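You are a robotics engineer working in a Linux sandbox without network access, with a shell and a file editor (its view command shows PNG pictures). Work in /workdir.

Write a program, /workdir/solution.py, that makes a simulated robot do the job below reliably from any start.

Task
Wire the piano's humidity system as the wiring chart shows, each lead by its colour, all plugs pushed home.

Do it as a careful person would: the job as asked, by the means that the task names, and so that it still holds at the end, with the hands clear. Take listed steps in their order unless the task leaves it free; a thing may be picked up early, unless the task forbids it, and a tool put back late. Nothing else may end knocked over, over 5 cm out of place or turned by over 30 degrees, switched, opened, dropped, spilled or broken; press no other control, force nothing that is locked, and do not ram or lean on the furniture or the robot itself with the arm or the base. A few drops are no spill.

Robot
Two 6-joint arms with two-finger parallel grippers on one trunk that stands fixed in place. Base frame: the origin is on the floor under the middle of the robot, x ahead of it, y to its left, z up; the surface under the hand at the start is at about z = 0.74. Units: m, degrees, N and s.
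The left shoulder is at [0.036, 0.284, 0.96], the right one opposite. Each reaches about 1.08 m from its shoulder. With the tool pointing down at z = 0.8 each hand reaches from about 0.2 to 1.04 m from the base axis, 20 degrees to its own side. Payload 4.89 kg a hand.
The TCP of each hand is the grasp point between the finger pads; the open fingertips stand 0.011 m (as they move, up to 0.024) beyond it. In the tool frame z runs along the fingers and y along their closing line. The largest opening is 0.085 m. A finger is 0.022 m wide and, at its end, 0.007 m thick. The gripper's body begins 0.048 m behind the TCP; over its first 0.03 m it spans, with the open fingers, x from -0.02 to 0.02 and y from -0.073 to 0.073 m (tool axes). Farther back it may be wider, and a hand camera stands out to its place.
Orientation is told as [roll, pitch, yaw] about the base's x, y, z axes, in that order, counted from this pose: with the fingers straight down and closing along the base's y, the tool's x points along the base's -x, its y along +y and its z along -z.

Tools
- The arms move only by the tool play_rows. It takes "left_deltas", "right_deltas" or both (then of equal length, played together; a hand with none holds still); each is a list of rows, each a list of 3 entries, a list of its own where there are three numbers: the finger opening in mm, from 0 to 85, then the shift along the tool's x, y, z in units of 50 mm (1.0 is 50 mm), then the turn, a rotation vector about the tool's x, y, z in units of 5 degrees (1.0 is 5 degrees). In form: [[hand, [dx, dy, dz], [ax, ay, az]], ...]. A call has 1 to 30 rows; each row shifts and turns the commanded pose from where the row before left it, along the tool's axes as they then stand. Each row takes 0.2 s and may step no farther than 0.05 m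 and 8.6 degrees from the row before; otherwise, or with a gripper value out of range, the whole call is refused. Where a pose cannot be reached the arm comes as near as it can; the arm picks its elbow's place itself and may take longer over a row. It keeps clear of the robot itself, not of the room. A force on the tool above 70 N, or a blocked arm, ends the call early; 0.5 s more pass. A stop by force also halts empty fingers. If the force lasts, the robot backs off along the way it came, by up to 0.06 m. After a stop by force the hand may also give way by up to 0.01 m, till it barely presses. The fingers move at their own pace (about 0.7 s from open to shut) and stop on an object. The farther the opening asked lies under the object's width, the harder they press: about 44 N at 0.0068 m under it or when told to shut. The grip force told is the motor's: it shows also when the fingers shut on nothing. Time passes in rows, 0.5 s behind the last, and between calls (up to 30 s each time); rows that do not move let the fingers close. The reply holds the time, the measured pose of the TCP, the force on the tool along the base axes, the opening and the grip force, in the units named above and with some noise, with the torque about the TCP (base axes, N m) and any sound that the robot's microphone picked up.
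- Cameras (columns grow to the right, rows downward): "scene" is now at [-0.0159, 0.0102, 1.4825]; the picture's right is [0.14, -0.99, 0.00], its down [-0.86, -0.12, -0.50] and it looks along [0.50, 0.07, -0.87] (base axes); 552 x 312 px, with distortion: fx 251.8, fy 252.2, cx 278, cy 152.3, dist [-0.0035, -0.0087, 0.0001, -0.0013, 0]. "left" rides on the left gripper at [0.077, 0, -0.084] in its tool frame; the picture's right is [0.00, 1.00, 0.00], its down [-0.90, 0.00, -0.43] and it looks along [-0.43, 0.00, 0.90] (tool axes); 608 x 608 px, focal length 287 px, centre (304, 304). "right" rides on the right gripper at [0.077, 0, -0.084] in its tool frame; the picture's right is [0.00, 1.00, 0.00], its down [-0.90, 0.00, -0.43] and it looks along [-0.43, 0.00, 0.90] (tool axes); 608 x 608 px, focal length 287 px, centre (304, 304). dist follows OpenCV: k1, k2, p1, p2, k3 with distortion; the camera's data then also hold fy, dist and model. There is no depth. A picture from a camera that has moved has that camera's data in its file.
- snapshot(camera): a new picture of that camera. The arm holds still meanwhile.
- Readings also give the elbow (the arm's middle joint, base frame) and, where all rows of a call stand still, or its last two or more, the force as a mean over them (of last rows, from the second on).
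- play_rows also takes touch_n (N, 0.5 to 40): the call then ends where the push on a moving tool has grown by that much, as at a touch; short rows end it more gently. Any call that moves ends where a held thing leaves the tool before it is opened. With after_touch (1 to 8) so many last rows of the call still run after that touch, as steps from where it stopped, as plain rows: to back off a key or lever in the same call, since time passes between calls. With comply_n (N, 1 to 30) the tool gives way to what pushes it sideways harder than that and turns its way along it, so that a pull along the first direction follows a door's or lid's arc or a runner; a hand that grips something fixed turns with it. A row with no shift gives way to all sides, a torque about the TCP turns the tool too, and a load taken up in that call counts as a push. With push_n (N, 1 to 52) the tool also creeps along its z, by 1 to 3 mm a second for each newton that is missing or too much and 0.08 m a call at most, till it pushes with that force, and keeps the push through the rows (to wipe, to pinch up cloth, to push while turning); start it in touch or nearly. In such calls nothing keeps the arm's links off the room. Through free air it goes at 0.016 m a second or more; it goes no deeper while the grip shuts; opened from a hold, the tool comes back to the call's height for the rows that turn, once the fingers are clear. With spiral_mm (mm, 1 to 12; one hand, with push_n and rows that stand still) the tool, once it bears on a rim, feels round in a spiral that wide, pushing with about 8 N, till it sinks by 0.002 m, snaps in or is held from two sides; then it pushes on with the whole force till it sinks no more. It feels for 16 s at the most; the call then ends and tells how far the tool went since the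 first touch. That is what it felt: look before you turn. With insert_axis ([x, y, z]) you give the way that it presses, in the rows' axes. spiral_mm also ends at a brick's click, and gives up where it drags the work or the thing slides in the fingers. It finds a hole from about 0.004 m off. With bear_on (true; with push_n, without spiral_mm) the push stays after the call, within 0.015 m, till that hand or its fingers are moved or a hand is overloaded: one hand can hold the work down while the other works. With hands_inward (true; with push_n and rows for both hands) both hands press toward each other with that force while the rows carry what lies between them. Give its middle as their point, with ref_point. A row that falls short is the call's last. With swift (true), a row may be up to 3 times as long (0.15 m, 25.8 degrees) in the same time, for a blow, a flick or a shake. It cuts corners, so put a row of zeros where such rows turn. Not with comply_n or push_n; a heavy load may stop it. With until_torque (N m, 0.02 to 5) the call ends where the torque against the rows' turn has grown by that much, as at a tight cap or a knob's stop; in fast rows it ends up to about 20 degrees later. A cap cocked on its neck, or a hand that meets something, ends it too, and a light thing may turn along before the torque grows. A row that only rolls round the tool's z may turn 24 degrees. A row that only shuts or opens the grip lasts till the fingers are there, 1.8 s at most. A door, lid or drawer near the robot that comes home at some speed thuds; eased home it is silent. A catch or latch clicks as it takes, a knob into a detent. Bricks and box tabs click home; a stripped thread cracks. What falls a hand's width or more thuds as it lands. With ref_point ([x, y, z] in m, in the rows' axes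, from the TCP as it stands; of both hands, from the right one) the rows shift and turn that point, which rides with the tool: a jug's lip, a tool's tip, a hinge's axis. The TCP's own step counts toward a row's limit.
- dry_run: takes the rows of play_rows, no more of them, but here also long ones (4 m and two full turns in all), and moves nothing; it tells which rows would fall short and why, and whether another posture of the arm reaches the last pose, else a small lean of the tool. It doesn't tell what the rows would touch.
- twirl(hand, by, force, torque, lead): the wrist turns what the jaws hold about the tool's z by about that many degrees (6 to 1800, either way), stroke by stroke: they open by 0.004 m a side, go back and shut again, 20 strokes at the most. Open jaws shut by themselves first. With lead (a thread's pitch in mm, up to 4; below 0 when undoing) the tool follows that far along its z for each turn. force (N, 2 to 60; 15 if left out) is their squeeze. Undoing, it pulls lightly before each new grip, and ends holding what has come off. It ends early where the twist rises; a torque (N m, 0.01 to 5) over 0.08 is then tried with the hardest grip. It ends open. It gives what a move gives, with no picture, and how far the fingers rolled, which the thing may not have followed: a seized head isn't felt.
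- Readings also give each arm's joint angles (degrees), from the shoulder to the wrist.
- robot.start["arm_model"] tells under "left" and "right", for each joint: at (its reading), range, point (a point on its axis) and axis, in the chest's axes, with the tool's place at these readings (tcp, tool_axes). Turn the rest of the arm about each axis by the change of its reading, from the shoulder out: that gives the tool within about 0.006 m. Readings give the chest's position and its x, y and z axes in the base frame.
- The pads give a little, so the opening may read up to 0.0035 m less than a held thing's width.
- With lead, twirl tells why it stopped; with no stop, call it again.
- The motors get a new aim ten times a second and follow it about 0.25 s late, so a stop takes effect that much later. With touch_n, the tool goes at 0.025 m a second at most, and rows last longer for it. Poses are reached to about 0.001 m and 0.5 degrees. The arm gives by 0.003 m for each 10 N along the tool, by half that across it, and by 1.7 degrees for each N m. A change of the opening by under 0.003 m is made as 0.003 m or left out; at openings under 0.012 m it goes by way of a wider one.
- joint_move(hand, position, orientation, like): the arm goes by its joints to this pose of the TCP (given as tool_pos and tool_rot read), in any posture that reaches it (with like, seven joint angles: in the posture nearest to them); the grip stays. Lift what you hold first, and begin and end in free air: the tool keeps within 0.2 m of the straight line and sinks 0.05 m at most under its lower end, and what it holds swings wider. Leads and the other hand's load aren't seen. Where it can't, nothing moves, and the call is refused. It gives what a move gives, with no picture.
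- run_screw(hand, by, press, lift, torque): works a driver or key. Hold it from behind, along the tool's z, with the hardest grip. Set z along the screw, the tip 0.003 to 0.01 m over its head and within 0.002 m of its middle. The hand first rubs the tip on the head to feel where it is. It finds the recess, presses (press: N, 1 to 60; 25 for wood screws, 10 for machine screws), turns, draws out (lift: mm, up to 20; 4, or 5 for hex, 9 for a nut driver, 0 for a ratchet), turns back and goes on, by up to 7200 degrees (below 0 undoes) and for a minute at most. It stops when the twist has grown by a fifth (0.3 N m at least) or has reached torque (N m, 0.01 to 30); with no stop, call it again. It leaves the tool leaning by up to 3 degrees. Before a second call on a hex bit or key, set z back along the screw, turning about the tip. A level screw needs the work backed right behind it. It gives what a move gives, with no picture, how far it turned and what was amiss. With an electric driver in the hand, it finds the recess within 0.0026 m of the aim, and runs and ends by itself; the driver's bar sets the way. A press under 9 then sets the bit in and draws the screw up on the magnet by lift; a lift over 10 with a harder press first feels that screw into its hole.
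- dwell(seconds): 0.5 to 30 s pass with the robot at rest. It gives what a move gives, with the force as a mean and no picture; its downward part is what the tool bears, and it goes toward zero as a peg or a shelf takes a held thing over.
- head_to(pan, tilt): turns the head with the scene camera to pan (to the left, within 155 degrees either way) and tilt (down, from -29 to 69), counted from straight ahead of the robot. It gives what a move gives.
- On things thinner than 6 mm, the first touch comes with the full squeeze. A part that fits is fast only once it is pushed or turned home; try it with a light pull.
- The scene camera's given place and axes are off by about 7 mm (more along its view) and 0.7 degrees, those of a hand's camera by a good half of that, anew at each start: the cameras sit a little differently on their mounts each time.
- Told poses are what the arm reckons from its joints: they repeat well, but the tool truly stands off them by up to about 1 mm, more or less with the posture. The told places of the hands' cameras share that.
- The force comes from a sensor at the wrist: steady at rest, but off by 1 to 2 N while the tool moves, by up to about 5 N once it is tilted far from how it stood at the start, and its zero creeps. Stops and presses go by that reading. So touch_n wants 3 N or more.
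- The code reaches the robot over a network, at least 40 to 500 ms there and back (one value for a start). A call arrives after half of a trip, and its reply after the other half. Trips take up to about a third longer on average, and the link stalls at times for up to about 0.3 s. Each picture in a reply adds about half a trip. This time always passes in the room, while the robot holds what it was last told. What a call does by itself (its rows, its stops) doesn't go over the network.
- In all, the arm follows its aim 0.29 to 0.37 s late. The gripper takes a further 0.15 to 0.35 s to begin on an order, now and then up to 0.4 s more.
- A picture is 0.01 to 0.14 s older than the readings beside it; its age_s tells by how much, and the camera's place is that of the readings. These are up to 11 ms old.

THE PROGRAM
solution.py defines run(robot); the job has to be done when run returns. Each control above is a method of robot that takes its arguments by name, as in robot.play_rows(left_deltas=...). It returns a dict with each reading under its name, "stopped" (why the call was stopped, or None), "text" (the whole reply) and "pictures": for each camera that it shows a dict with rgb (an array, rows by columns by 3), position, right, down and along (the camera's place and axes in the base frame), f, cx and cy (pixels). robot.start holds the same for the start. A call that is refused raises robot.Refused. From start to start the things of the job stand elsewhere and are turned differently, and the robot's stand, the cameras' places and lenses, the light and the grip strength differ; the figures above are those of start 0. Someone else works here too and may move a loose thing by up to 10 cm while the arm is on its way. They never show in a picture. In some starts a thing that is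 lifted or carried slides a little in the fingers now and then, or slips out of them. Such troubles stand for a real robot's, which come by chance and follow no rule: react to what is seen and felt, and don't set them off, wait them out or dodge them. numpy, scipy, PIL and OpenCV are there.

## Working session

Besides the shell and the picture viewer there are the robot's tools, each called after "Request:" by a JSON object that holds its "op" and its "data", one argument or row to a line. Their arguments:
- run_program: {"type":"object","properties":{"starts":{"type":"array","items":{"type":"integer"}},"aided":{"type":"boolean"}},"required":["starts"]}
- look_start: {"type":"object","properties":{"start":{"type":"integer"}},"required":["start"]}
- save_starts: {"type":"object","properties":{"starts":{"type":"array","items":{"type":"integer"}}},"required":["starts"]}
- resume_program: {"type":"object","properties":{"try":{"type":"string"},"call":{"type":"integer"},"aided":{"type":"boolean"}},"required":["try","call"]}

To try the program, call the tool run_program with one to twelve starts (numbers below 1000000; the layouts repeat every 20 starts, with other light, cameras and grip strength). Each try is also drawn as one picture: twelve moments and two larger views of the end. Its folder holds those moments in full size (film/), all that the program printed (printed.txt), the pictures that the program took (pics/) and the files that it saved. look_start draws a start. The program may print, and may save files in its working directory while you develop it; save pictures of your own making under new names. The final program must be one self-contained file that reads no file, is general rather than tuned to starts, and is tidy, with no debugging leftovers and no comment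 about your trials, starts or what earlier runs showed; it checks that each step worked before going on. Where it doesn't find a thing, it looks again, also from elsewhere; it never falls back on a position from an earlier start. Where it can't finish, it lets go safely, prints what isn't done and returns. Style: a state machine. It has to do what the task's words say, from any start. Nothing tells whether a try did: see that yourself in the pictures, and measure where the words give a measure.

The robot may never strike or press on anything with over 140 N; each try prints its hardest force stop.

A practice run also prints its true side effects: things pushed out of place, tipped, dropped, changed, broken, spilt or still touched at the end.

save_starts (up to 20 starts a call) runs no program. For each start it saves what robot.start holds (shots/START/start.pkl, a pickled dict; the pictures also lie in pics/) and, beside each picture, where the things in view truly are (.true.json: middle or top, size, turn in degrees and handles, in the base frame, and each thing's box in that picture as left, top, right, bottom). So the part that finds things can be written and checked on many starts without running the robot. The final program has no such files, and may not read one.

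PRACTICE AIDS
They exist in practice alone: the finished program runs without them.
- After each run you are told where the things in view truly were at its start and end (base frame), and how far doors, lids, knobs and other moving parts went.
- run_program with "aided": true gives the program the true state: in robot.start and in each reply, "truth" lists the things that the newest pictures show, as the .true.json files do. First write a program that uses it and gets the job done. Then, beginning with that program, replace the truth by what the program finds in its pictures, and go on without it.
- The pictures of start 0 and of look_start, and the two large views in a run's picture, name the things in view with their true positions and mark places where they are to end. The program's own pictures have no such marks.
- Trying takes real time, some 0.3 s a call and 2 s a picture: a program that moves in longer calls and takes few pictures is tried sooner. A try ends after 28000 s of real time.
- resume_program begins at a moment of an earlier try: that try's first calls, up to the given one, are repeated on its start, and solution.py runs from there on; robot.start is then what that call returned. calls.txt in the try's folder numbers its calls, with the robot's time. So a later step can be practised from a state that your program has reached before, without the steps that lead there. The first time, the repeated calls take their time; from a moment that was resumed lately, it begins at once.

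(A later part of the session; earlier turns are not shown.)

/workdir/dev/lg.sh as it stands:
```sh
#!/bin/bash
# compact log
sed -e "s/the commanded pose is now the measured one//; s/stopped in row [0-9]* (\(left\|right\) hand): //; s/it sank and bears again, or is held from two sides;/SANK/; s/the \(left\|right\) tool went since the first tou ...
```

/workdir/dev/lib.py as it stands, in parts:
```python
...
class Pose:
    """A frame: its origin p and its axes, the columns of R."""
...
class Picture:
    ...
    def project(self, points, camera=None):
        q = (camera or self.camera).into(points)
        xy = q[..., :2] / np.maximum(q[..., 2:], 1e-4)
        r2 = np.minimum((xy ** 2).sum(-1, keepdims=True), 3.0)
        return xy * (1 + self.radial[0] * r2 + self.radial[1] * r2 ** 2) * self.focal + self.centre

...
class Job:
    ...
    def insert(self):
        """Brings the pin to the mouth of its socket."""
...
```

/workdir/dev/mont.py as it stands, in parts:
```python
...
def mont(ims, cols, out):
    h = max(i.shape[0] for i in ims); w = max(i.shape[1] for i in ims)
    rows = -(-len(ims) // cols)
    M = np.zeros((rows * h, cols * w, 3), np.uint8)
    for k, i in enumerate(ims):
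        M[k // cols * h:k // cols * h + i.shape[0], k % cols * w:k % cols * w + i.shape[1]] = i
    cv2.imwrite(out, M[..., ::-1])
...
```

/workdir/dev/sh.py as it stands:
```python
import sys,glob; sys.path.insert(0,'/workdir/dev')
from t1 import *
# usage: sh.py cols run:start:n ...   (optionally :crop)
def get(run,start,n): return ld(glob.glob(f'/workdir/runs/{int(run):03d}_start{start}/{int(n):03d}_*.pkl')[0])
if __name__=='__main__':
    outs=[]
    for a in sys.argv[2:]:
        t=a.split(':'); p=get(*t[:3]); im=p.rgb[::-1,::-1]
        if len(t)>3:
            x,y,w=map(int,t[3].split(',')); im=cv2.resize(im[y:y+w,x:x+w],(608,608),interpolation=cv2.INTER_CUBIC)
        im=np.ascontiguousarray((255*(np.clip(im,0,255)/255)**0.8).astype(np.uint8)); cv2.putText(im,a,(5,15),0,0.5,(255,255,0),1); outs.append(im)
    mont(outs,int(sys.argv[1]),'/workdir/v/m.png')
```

```bash
cd /workdir; dev/lg.sh runs/013_start14/log.txt 170 | grep -v -E '^[0-9.-]+:\[|socket|insert =>|push =>|snap' | head -120
```

```text
[3s c2 #0] find_board => CALIBRATE 
[28s c19 #8] calibrate => SURVEY 
[31s c21 #9] survey => INSPECT blue -> HUMIDIFIER (-195.0 -299.0 7.0 y-96 p-0.0)
   fit #10 (-194.0 -295.8 6.9 y-96 p-0.0) q1.00 d (-0.2 -0.1 -0.1 y-0 p-0.0)
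[35s c24 #10] inspect => REACH right body op26 cost 0.00 cov False low 2.4
   fit #11 (-194.0 -296.0 6.5 y-96 p-0.7) q0.98 d (0.2 0.0 -0.4 y0 p-0.7)
[44s c29 #11] reach => CARRY right body op26 cost 0.00 cov False low 1.8 w13.7 off [ 0.1 -0.4 -0.4] F [-0.1  0.2  0. ]
   fit #12 (-92.6 -241.6 40.8 y-1 p1.3) q1.00 d (0.6 -0.0 -0.4 y-1 p1.5)
[48s c31 #12] carry => INSERT  w14.0 F [0.  0.  0.6] at [-100. -242.   62.]
[73s c51 #14] survey => INSPECT blue -> 3 (-26.0 63.0 7.0 y36 p-0.0)
   fit #15 (-26.7 63.0 7.0 y37 p0.0) q1.00 d (1.7 0.1 -0.0 y1 p0.0)
[82s c55 #15] inspect => REACH left body op22 cost 1.82 cov False low 1.5
   fit #16 (-27.0 63.4 6.7 y37 p-0.6) q1.00 d (-0.0 0.4 -0.3 y0 p-0.6)
[89s c60 #16] reach => CARRY left body op22 cost 1.91 cov False low 1.5 w14.0 off [ 0.5  0.1 -0.3] F [-0.9  0.3  1.7]
   fit #17 (-92.2 -0.3 41.7 y-0 p0.2) q1.00 d (0.2 0.0 0.1 y0 p0.4)
[98s c62 #17] carry => INSERT  w14.0 F [-0.7  0.   1. ] at [-107.   -0.   63.]
[122s c82 #19] survey => INSPECT yellow -> SENSOR (-44.0 -235.0 7.0 y-84 p-0.0)
   fit #20 (-45.1 -226.3 7.0 y-87 p0.0) q0.69 d (0.3 -0.2 -0.0 y-3 p0.0)
[130s c86 #20] inspect => REACH right ends op40 cost 2.76 cov False low 9.0
   fit #21 (-45.2 -226.4 6.3 y-86 p-4.9) q0.49 d (0.1 -0.1 -0.7 y1 p-4.9)
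   FAIL in reach line 983 yellow ends
[133s c88 #21] reach => LET_GO right ends op40 cost 2.76 cov False low 9.0 w39.6 off [-0.3 -0.3 22.2] F [0.3 0.  0.8]
[138s c91 #22] survey => INSPECT yellow -> SENSOR (-44.0 -235.0 7.0 y-84 p-0.0)
   fit #23 (-45.1 -226.4 7.0 y-87 p-0.0) q0.69 d (0.4 -0.2 -0.0 y-3 p-0.0)
[142s c94 #23] inspect => REACH right ends op40 cost 2.61 cov False low 5.0
   fit #24 (-45.1 -226.1 6.2 y-87 p-5.6) q0.51 d (-0.4 0.0 -0.8 y-0 p-5.6)
   FAIL in reach line 983 yellow ends
[145s c96 #24] reach => LET_GO right ends op40 cost 2.61 cov False low 5.0 w39.6 off [ 0.3 -0.2 21.5] F [0.3 0.2 1.1]
[150s c99 #25] survey => INSPECT yellow -> SENSOR (-44.0 -235.0 7.0 y-84 p-0.0)
   fit #26 (-45.3 -226.5 7.0 y-87 p-0.0) q0.69 d (0.5 -0.3 -0.0 y-3 p-0.0)
[154s c102 #26] inspect => REACH right cord op18 cost 4.79 cov False low 0.0
[161s c106 #27] reach => SHIFT right cord op18 cost 4.79 cov False low 0.0 w2.9 off [-0.1  0.2  0.1] F [-0.2 -0.1  0.6]
[165s c108 #27] shift => LET_GO  w2.9 F [-0.3 -0.1  0.3] at [ -95. -140.   28.]
[172s c112 #28] survey => INSPECT yellow -> SENSOR (-61.0 -186.0 7.0 y-54 p-0.0)
   fit #29 (-62.3 -186.0 7.0 y-55 p0.1) q1.00 d (0.7 -0.8 -0.0 y-1 p0.1)
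[175s c115 #29] inspect => REACH right body op26 cost 0.00 cov False low 2.4
   fit #30 (-62.4 -186.0 7.1 y-55 p0.3) q1.00 d (-0.1 -0.1 0.1 y-0 p0.2)
[183s c120 #30] reach => CARRY right body op26 cost 0.00 cov False low 2.6 w14.0 off [ 0.2 -0.3 -0.4] F [-0.4  0.2  0.4]
   fit #31 (-93.1 -132.4 41.7 y-0 p0.7) q1.00 d (0.3 -0.0 -0.2 y-0 p0.7)
[186s c122 #31] carry => INSERT  w14.0 F [0.6 0.  0.6] at [-100. -132.   63.]
[212s c144 #33] survey => INSPECT yellow -> 5 (-83.0 226.0 7.0 y78 p-0.0)
   fit #34 (-83.9 224.4 7.0 y78 p0.0) q1.00 d (-0.6 -0.2 -0.0 y0 p0.0)
[221s c148 #34] inspect => REACH left body op26 cost 0.00 cov False low 2.4
   fit #35 (-84.0 224.4 6.8 y78 p-0.4) q1.00 d (-0.0 0.0 -0.2 y0 p-0.4)
[229s c153 #35] reach => CARRY left body op26 cost 0.00 cov False low 2.1 w14.0 off [ 0.2  0.2 -0. ] F [ 0.5 -0.1  1.1]
   fit #36 (-92.6 -63.5 42.4 y0 p0.1) q1.00 d (-0.3 0.0 -0.3 y0 p0.1)
[245s c155 #36] carry => INSERT  w14.0 F [0.4 0.1 1. ] at [-99. -63.  64.]
[271s c177 #38] survey => INSPECT red -> HEATER (-186.0 291.0 7.0 y90 p-0.0)
   fit #39 (-186.2 289.8 7.0 y90 p-0.0) q1.00 d (-0.2 0.2 -0.0 y0 p-0.0)
[275s c180 #39] inspect => REACH left body op26 cost 0.00 cov False low 2.4
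   fit #40 (-186.6 289.7 6.7 y90 p-0.2) q1.00 d (-0.1 0.4 -0.3 y-0 p-0.2)
[283s c185 #40] reach => CARRY left body op26 cost 0.00 cov False low 2.1 w14.0 off [ 0.6 -0.5  0.2] F [-0.1  0.6  0.6]
   fit #41 (-91.7 202.7 41.4 y0 p0.3) q1.00 d (0.2 -0.0 -0.2 y0 p0.6)
[287s c187 #41] carry => INSERT  w14.0 F [-0.2  0.2  0.3] at [-99. 203.  62.]
[310s c206 #43] survey => INSPECT red -> 4 (-115.0 -130.0 7.0 y-72 p-0.0)
   fit #44 (-116.4 -131.4 7.0 y-75 p0.0) q0.91 d (-0.5 0.7 -0.0 y3 p0.0)
[319s c210 #44] inspect => REACH right body op26 cost 0.31 cov False low 4.0
   fit #45 (-116.1 -131.4 6.7 y-74 p-1.7) q0.86 d (0.1 0.3 -0.3 y0 p-1.7)
   FAIL in reach line 996 red body
[327s c215 #45] reach => LET_GO right body op26 cost 0.46 cov False low 4.0 w2.9 off [0.6 1.3 7.9] F [-2.3 -0.  19.8]
[335s c219 #46] survey => INSPECT red -> 4 (-113.0 -127.0 7.0 y-72 p-0.0)
   fit #47 (-112.9 -128.8 7.0 y-71 p0.0) q0.78 d (3.9 -0.1 0.0 y1 p0.0)
[338s c222 #47] inspect => REACH right body op26 cost 0.31 cov False low 4.0
   fit #48 (-112.9 -128.7 6.9 y-70 p-0.6) q0.78 d (-0.1 0.0 -0.1 y0 p-0.7)
   FAIL in reach line 996 red body
[346s c227 #48] reach => LET_GO right body op26 cost 0.36 cov False low 4.0 w2.9 off [1.  1.4 7.7] F [-2.5 -1.  19.3]
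[354s c231 #49] survey => INSPECT red -> 4 (-104.0 -126.0 7.0 y-66 p-0.0)
   fit #50 (-104.6 -125.2 7.0 y-66 p0.0) q0.95 d (-0.0 -0.7 -0.0 y0 p0.0)
[357s c234 #50] inspect => REACH right ends op40 cost 2.05 cov False low 8.9
   fit #51 (-104.6 -125.3 6.4 y-66 p0.3) q0.86 d (0.0 0.0 -0.6 y0 p0.3)
[364s c239 #51] reach => SHIFT right ends op40 cost 2.05 cov False low 8.2 w25.9 off [ 0.4 -0.2  1.1] F [ 0.  -0.5  4.2]
[369s c241 #51] shift => LET_GO  w25.9 F [ 0.1 -1.3  2.4] at [-89. -98.  34.]
[375s c245 #52] survey => INSPECT red -> 4 (-86.0 -97.0 7.0 y-66 p-0.0)
   fit #53 (-85.9 -96.4 7.0 y-63 p0.0) q1.00 d (0.9 0.9 -0.0 y3 p0.0)
[378s c248 #53] inspect => REACH right ends op40 cost 2.05 cov False low 9.0
   fit #54 (-85.9 -96.4 6.9 y-62 p-0.3) q0.90 d (-0.1 0.0 -0.1 y0 p-0.3)
[385s c253 #54] reach => SHIFT right ends op40 cost 2.06 cov False low 8.7 w25.9 off [0.7 0.1 0.8] F [ 1.1 -0.6  4. ]
[389s c255 #54] shift => LET_GO  w25.9 F [ 0.9 -0.3  0.4] at [-90. -69.  34.]
[395s c259 #55] survey => INSPECT red -> 4 (-84.0 -68.0 7.0 y-54 p-0.0)
   fit #56 (-85.3 -66.8 7.0 y-55 p0.0) q1.00 d (-0.9 -0.9 -0.0 y-1 p0.0)
[398s c262 #56] inspect => REACH right ends op40 cost 2.07 cov False low 8.9
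   fit #57 (-85.3 -66.8 6.5 y-55 p0.3) q1.00 d (-0.0 -0.0 -0.5 y0 p0.3)
[405s c267 #57] reach => SHIFT right ends op40 cost 2.07 cov False low 8.3 w25.9 off [-0.2  0.2  0.8] F [-0.7 -0.6  3.5]
[410s c269 #57] shift => LET_GO  w25.9 F [0.9 0.3 0.7] at [ -89. -100.   34.]
[416s c273 #58] survey => INSPECT red -> 4 (-83.0 -98.0 7.0 y-54 p-0.0)
   fit #59 (-84.4 -96.7 7.0 y-54 p0.0) q1.00 d (0.3 -0.7 -0.0 y-0 p0.0)
[419s c276 #59] inspect => REACH right ends op40 cost 2.07 cov False low 8.9
   fit #60 (-84.5 -96.5 6.7 y-54 p0.2) q1.00 d (-0.2 -0.0 -0.3 y0 p0.2)
[426s c281 #60] reach => SHIFT right ends op40 cost 2.07 cov False low 8.6 w25.9 off [0.2 0.1 1.2] F [ 0.5 -0.2  3.2]
[431s c283 #60] shift => LET_GO  w25.9 F [ 1.  -0.5  0.5] at [-119.  -90.   35.]
[437s c287 #61] survey => INSPECT red -> 4 (-113.0 -86.0 7.0 y-54 p-0.0)
   fit #62 (-113.8 -86.7 7.0 y-55 p0.0) q1.00 d (1.5 -0.8 -0.0 y-1 p0.0)
[440s c290 #62] inspect => REACH right ends op40 cost 2.07 cov False low 9.0
   fit #63 (-113.9 -86.5 6.7 y-55 p0.1) q1.00 d (-0.2 0.0 -0.3 y0 p0.1)
[447s c295 #63] reach => SHIFT right ends op40 cost 2.07 cov False low 8.6 w25.6 off [-0.2 -0.1  0.8] F [ 0.5 -1.3  3. ]
[451s c297 #63] shift => LET_GO  w25.6 F [ 1.  -0.2  0.7] at [-90. -80.  34.]
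[457s c301 #64] survey => INSPECT red -> 4 (-84.0 -79.0 7.0 y-54 p-0.0)
   fit #65 (-85.9 -77.9 7.0 y-54 p0.0) q1.00 d (0.8 -0.4 -0.0 y0 p0.0)
[460s c304 #65] inspect => REACH right ends op40 cost 2.07 cov False low 9.0
   fit #66 (-86.0 -77.7 6.9 y-53 p0.4) q1.00 d (-0.2 -0.0 -0.0 y0 p0.4)
[468s c309 #66] reach => SHIFT right ends op40 cost 2.07 cov False low 8.7 w25.9 off [0.3 0.3 0.7] F [ 0.7 -0.2  3. ]
[473s c311 #66] shift => LET_GO  w25.9 F [ 0.8 -0.2  0.6] at [-120.  -92.   35.]
[479s c315 #67] survey => INSPECT red -> 4 (-114.0 -89.0 7.0 y-54 p-0.0)
   fit #68 (-114.9 -88.3 7.0 y-54 p0.1) q1.00 d (1.1 -0.6 -0.0 y-0 p0.1)
[482s c318 #68] inspect => REACH right ends op40 cost 2.07 cov False low 8.9
   fit #69 (-115.0 -88.1 6.3 y-54 p0.5) q1.00 d (-0.2 0.0 -0.7 y0 p0.4)
[489s c323 #69] reach => SHIFT right ends op40 cost 2.07 cov False low 8.1 w25.9 off [0.7 0.2 1.5] F [ 0.5 -0.4  2.9]
[494s c325 #69] shift => LET_GO  w25.9 F [1.2 0.2 1. ] at [-89. -82.  34.]
[500s c329 #70] survey => INSPECT red -> 4 (-85.0 -80.0 7.0 y-54 p-0.0)
   fit #71 (-86.1 -79.9 7.0 y-53 p0.0) q1.00 d (-0.1 -0.0 -0.0 y1 p0.0)
[503s c332 #71] inspect => REACH right ends op40 cost 2.07 cov False low 8.9
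   fit #72 (-86.1 -79.9 7.0 y-53 p0.3) q1.00 d (0.0 0.0 0.1 y0 p0.2)
[510s c337 #72] reach => SHIFT right ends op40 cost 2.07 cov False low 8.9 w25.9 off [-0.3  0.   0.7] F [ 0.8 -0.2  2.3]
[515s c339 #72] shift => LET_GO  w25.9 F [1.7 0.1 1.9] at [ -89. -113.   35.]
[521s c343 #73] survey => INSPECT red -> 4 (-84.0 -111.0 7.0 y-54 p-0.0)
   fit #74 (-86.1 -110.0 7.0 y-55 p0.0) q1.00 d (0.7 -0.6 -0.0 y-1 p0.0)
[524s c346 #74] inspect => REACH right ends op40 cost 2.07 cov False low 8.9
   fit #75 (-86.2 -109.8 6.9 y-55 p0.0) q0.87 d (-0.2 -0.0 -0.1 y-0 p0.0)
[531s c351 #75] reach => SHIFT right ends op40 cost 2.07 cov False low 8.8 w25.6 off [-0.2  0.2  0.7] F [ 0.7 -0.4  2.4]
[536s c353 #75] shift => LET_GO  w25.6 F [0.7 0.1 0.3] at [-99. -83.  34.]
```

```bash
cd /workdir; dev/lg.sh runs/013_start6/log.txt 150 | grep -v -E '^[0-9.-]+:\[|socket|insert =>|push =>|snap' | grep -B4 -A1 FAIL | head -70;  dev/lg.sh runs/013_start4/log.txt 150 | grep -v -E '^[0-9.-]+:\[|socket|insert =>|push =>|snap' | grep -B4 -A1 FAIL
```

```text
[92s c53 #14] survey => INSPECT yellow -> 5 (-17.0 185.0 7.0 y78 p-0.0)
   fit #15 (-17.5 183.7 7.0 y79 p0.0) q1.00 d (0.8 -0.4 -0.0 y1 p0.0)
[101s c57 #15] inspect => REACH left ends op40 cost 2.56 cov False low 6.9
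   fit #16 (-17.5 183.5 7.1 y78 p-0.1) q0.69 d (-0.2 -0.0 0.1 y-0 p-0.1)
   FAIL in reach line 996 yellow ends
[111s c62 #16] reach => LET_GO left ends op40 cost 2.56 cov False low 7.0 w0.0 off [-0.2 -0.4  2.3] F [-1.2 -1.1  5.2]
[118s c66 #17] survey => INSPECT yellow -> 5 (-14.0 195.0 7.0 y72 p-0.0)
   fit #18 (-12.3 195.6 7.0 y71 p0.0) q1.00 d (2.1 -1.1 -0.0 y-1 p0.0)
[123s c69 #18] inspect => REACH left ends op40 cost 3.13 cov False low 4.8
   fit #19 (-12.4 195.5 6.9 y71 p2.0) q0.82 d (-0.1 0.0 -0.1 y-0 p1.9)
   FAIL in reach line 996 yellow ends
[133s c74 #19] reach => LET_GO left ends op40 cost 3.13 cov False low 4.1 w0.0 off [-0.8 -0.4  3.8] F [-3.  -0.6  8.2]
[141s c78 #20] survey => INSPECT yellow -> 5 (-14.0 206.0 7.0 y78 p-0.0)
   fit #21 (-12.1 206.5 7.0 y74 p0.0) q1.00 d (1.8 -1.6 -0.0 y-4 p0.0)
[145s c81 #21] inspect => REACH left ends op40 cost 2.77 cov False low 4.8
   fit #22 (-12.3 206.0 7.3 y74 p1.0) q0.97 d (-0.5 0.1 0.3 y-0 p1.0)
   FAIL in reach line 996 yellow ends
[155s c86 #22] reach => LET_GO left ends op40 cost 2.77 cov False low 4.7 w0.0 off [-0.8 -0.4  3.2] F [-3.4 -1.   8.7]
--
   fit #27 (-42.2 161.9 7.0 y40 p0.0) q1.00 d (0.5 -0.6 -0.0 y-2 p0.0)
[196s c106 #27] inspect => REACH left cord op18 cost 4.56 cov False low 0.0
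[205s c110 #28] reach => SHIFT left cord op18 cost 4.56 cov False low 0.0 w2.7 off [-0.4 -0.6 -0.3] F [0.  0.3 1. ]
   ! 211.1 ["the force on the tool changed by as much as was asked; the commanded pose now lies on the row's line, as far along as the tool got"] (([0
   FAIL in shift line 1009 yellow cord
[211s c112 #28] shift => LET_GO  w2.7 F [0.8 0.9 1.1] at [-167.  131.   28.]
--
[554s c299 #60] inspect => REACH left body op26 cost 0.00 cov False low 2.4
   fit #61 (-250.8 211.6 6.5 y92 p-2.4) q1.00 d (0.1 -0.3 -0.4 y0 p-2.3)
[564s c304 #61] reach => CARRY left body op26 cost 0.02 cov False low 1.5 w15.9 off [ 1.1 -0.3 -0.1] F [-0.2 -0.1  0.2]
   fit #62 (-91.7 134.2 42.7 y-1 p0.3) q0.40 d (0.8 0.3 0.5 y-0 p0.3)
   FAIL in carry line 1025 white body
[569s c306 #62] carry => PUT_BACK  w15.9 F [-0.5  0.2  0.3] at [-99. 134.  63.]
--
[594s c314 #64] inspect => REACH left body op26 cost 0.00 cov False low 2.4
   fit #65 (-250.9 212.2 7.1 y92 p-1.0) q1.00 d (-0.0 0.0 0.1 y-0 p-0.9)
[604s c319 #65] reach => CARRY left body op26 cost 0.00 cov False low 2.3 w15.9 off [ 0.7 -0.4  1. ] F [-0.7 -0.1  0.2]
   fit #66 (-92.7 134.4 42.3 y-0 p0.4) q0.40 d (0.1 0.3 -0.4 y-0 p0.5)
   FAIL in carry line 1025 white body
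[609s c321 #66] carry => PUT_BACK  w15.9 F [-0.4  0.4  0. ] at [-100.  134.   63.]
[251s c130 #27] survey => INSPECT yellow -> 5 (-80.0 229.0 7.0 y78 p-0.0)
   fit #28 (-80.1 229.6 7.0 y82 p0.0) q1.00 d (1.5 0.4 -0.0 y4 p0.0)
[260s c134 #28] inspect => REACH left body op26 cost 0.32 cov False low 4.0
   fit #29 (-80.2 229.5 7.5 y81 p0.2) q1.00 d (-0.1 0.1 0.5 y-0 p0.2)
   FAIL in reach line 996 yellow body
[276s c139 #29] reach => LET_GO left body op26 cost 0.20 cov False low 4.0 w19.4 off [ 0.4 -0.1  0.5] F [0.4 0.2 0.2]
[284s c143 #30] survey => INSPECT yellow -> 5 (-78.0 229.0 7.0 y84 p-0.0)
   fit #31 (-77.8 228.2 7.0 y82 p0.0) q1.00 d (0.1 0.8 -0.0 y4 p0.0)
[289s c146 #31] inspect => REACH left body op26 cost 0.32 cov False low 4.0
   fit #32 (-77.8 228.2 7.1 y82 p0.8) q0.97 d (-0.1 -0.0 0.1 y0 p0.8)
   FAIL in reach line 996 yellow body
[304s c151 #32] reach => LET_GO left body op26 cost 0.26 cov False low 4.0 w19.4 off [ 0.3  0.  -0.8] F [ 0.4  0.1 -0.2]
[312s c155 #33] survey => INSPECT yellow -> 5 (-76.0 228.0 7.0 y84 p-0.0)
   fit #34 (-75.6 227.0 7.0 y82 p-0.0) q1.00 d (-0.1 0.6 -0.0 y4 p-0.0)
[317s c158 #34] inspect => REACH left ends op40 cost 2.75 cov False low 8.9
   fit #35 (-75.7 227.1 7.0 y82 p-0.7) q0.85 d (0.1 0.0 -0.0 y-0 p-0.7)
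   FAIL in reach line 996 yellow ends
[327s c163 #35] reach => LET_GO left ends op40 cost 2.75 cov False low 8.6 w0.0 off [-0.4 -0.4  3.8] F [-0.5 -2.1  6.9]
--
[652s c323 #62] inspect => REACH left body op26 cost 0.00 cov False low 2.4
   fit #63 (-212.7 162.2 7.5 y88 p0.3) q1.00 d (-0.5 0.3 0.6 y-0 p0.3)
[663s c328 #63] reach => CARRY left body op26 cost 0.00 cov False low 3.1 w16.0 off [ 0.2 -0.2  0.2] F [-0.1 -0.1  0.2]
   fit #64 (-92.1 133.8 42.1 y-0 p0.1) q0.35 d (0.5 0.1 0.1 y-0 p0.4)
   FAIL in carry line 1025 white body
[668s c330 #64] carry => PUT_BACK  w16.0 F [-0.2 -0.2  0.6] at [-100.  134.   63.]
```

```bash
cd /workdir; cat > dev/cr.py <<'EOF'
import sys,glob; sys.path.insert(0,'/workdir/dev')
from sh import *
# usage: cr.py cols size run:start:n[:halfwidth] ... crop round the plug (held if carry/insert)
outs=[]; S=int(sys.argv[2])
for a in sys.argv[3:]:
    t=a.split(':'); p=get(*t[:3]); f=glob.glob(f'/workdir/runs/{int(t[0]):03d}_start{t[1]}/{int(t[2]):03d}_*.pkl')[0]
    P=p.tool@Pose(*p.d['held']) if ('carry' in f or 'insert' in f) else Pose(*p.d['plug'])
    c=p.project(P.p); w=int(t[3]) if len(t)>3 else 90
    im=cv2.getRectSubPix(p.rgb,(2*w,2*w),tuple(map(float,c)))[::-1,::-1]
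    im=cv2.resize(im,(S,S),interpolation=cv2.INTER_CUBIC)
    im=np.ascontiguousarray((255*(np.clip(im,0,255)/255)**0.8).astype(np.uint8)); cv2.putText(im,a+' '+f.split('/')[-1][4:-4],(5,15),0,0.45,(255,255,0),1); outs.append(im)
mont(outs,int(sys.argv[1]),'/workdir/v/m.png')
EOF
python dev/cr.py 4 330 13:14:21 13:14:45 13:14:48 13:4:29 13:4:35 13:6:16 13:6:19 13:6:22 13:6:28 13:6:62:60 13:4:64:60 13:14:11
```

```text
(no output)
```

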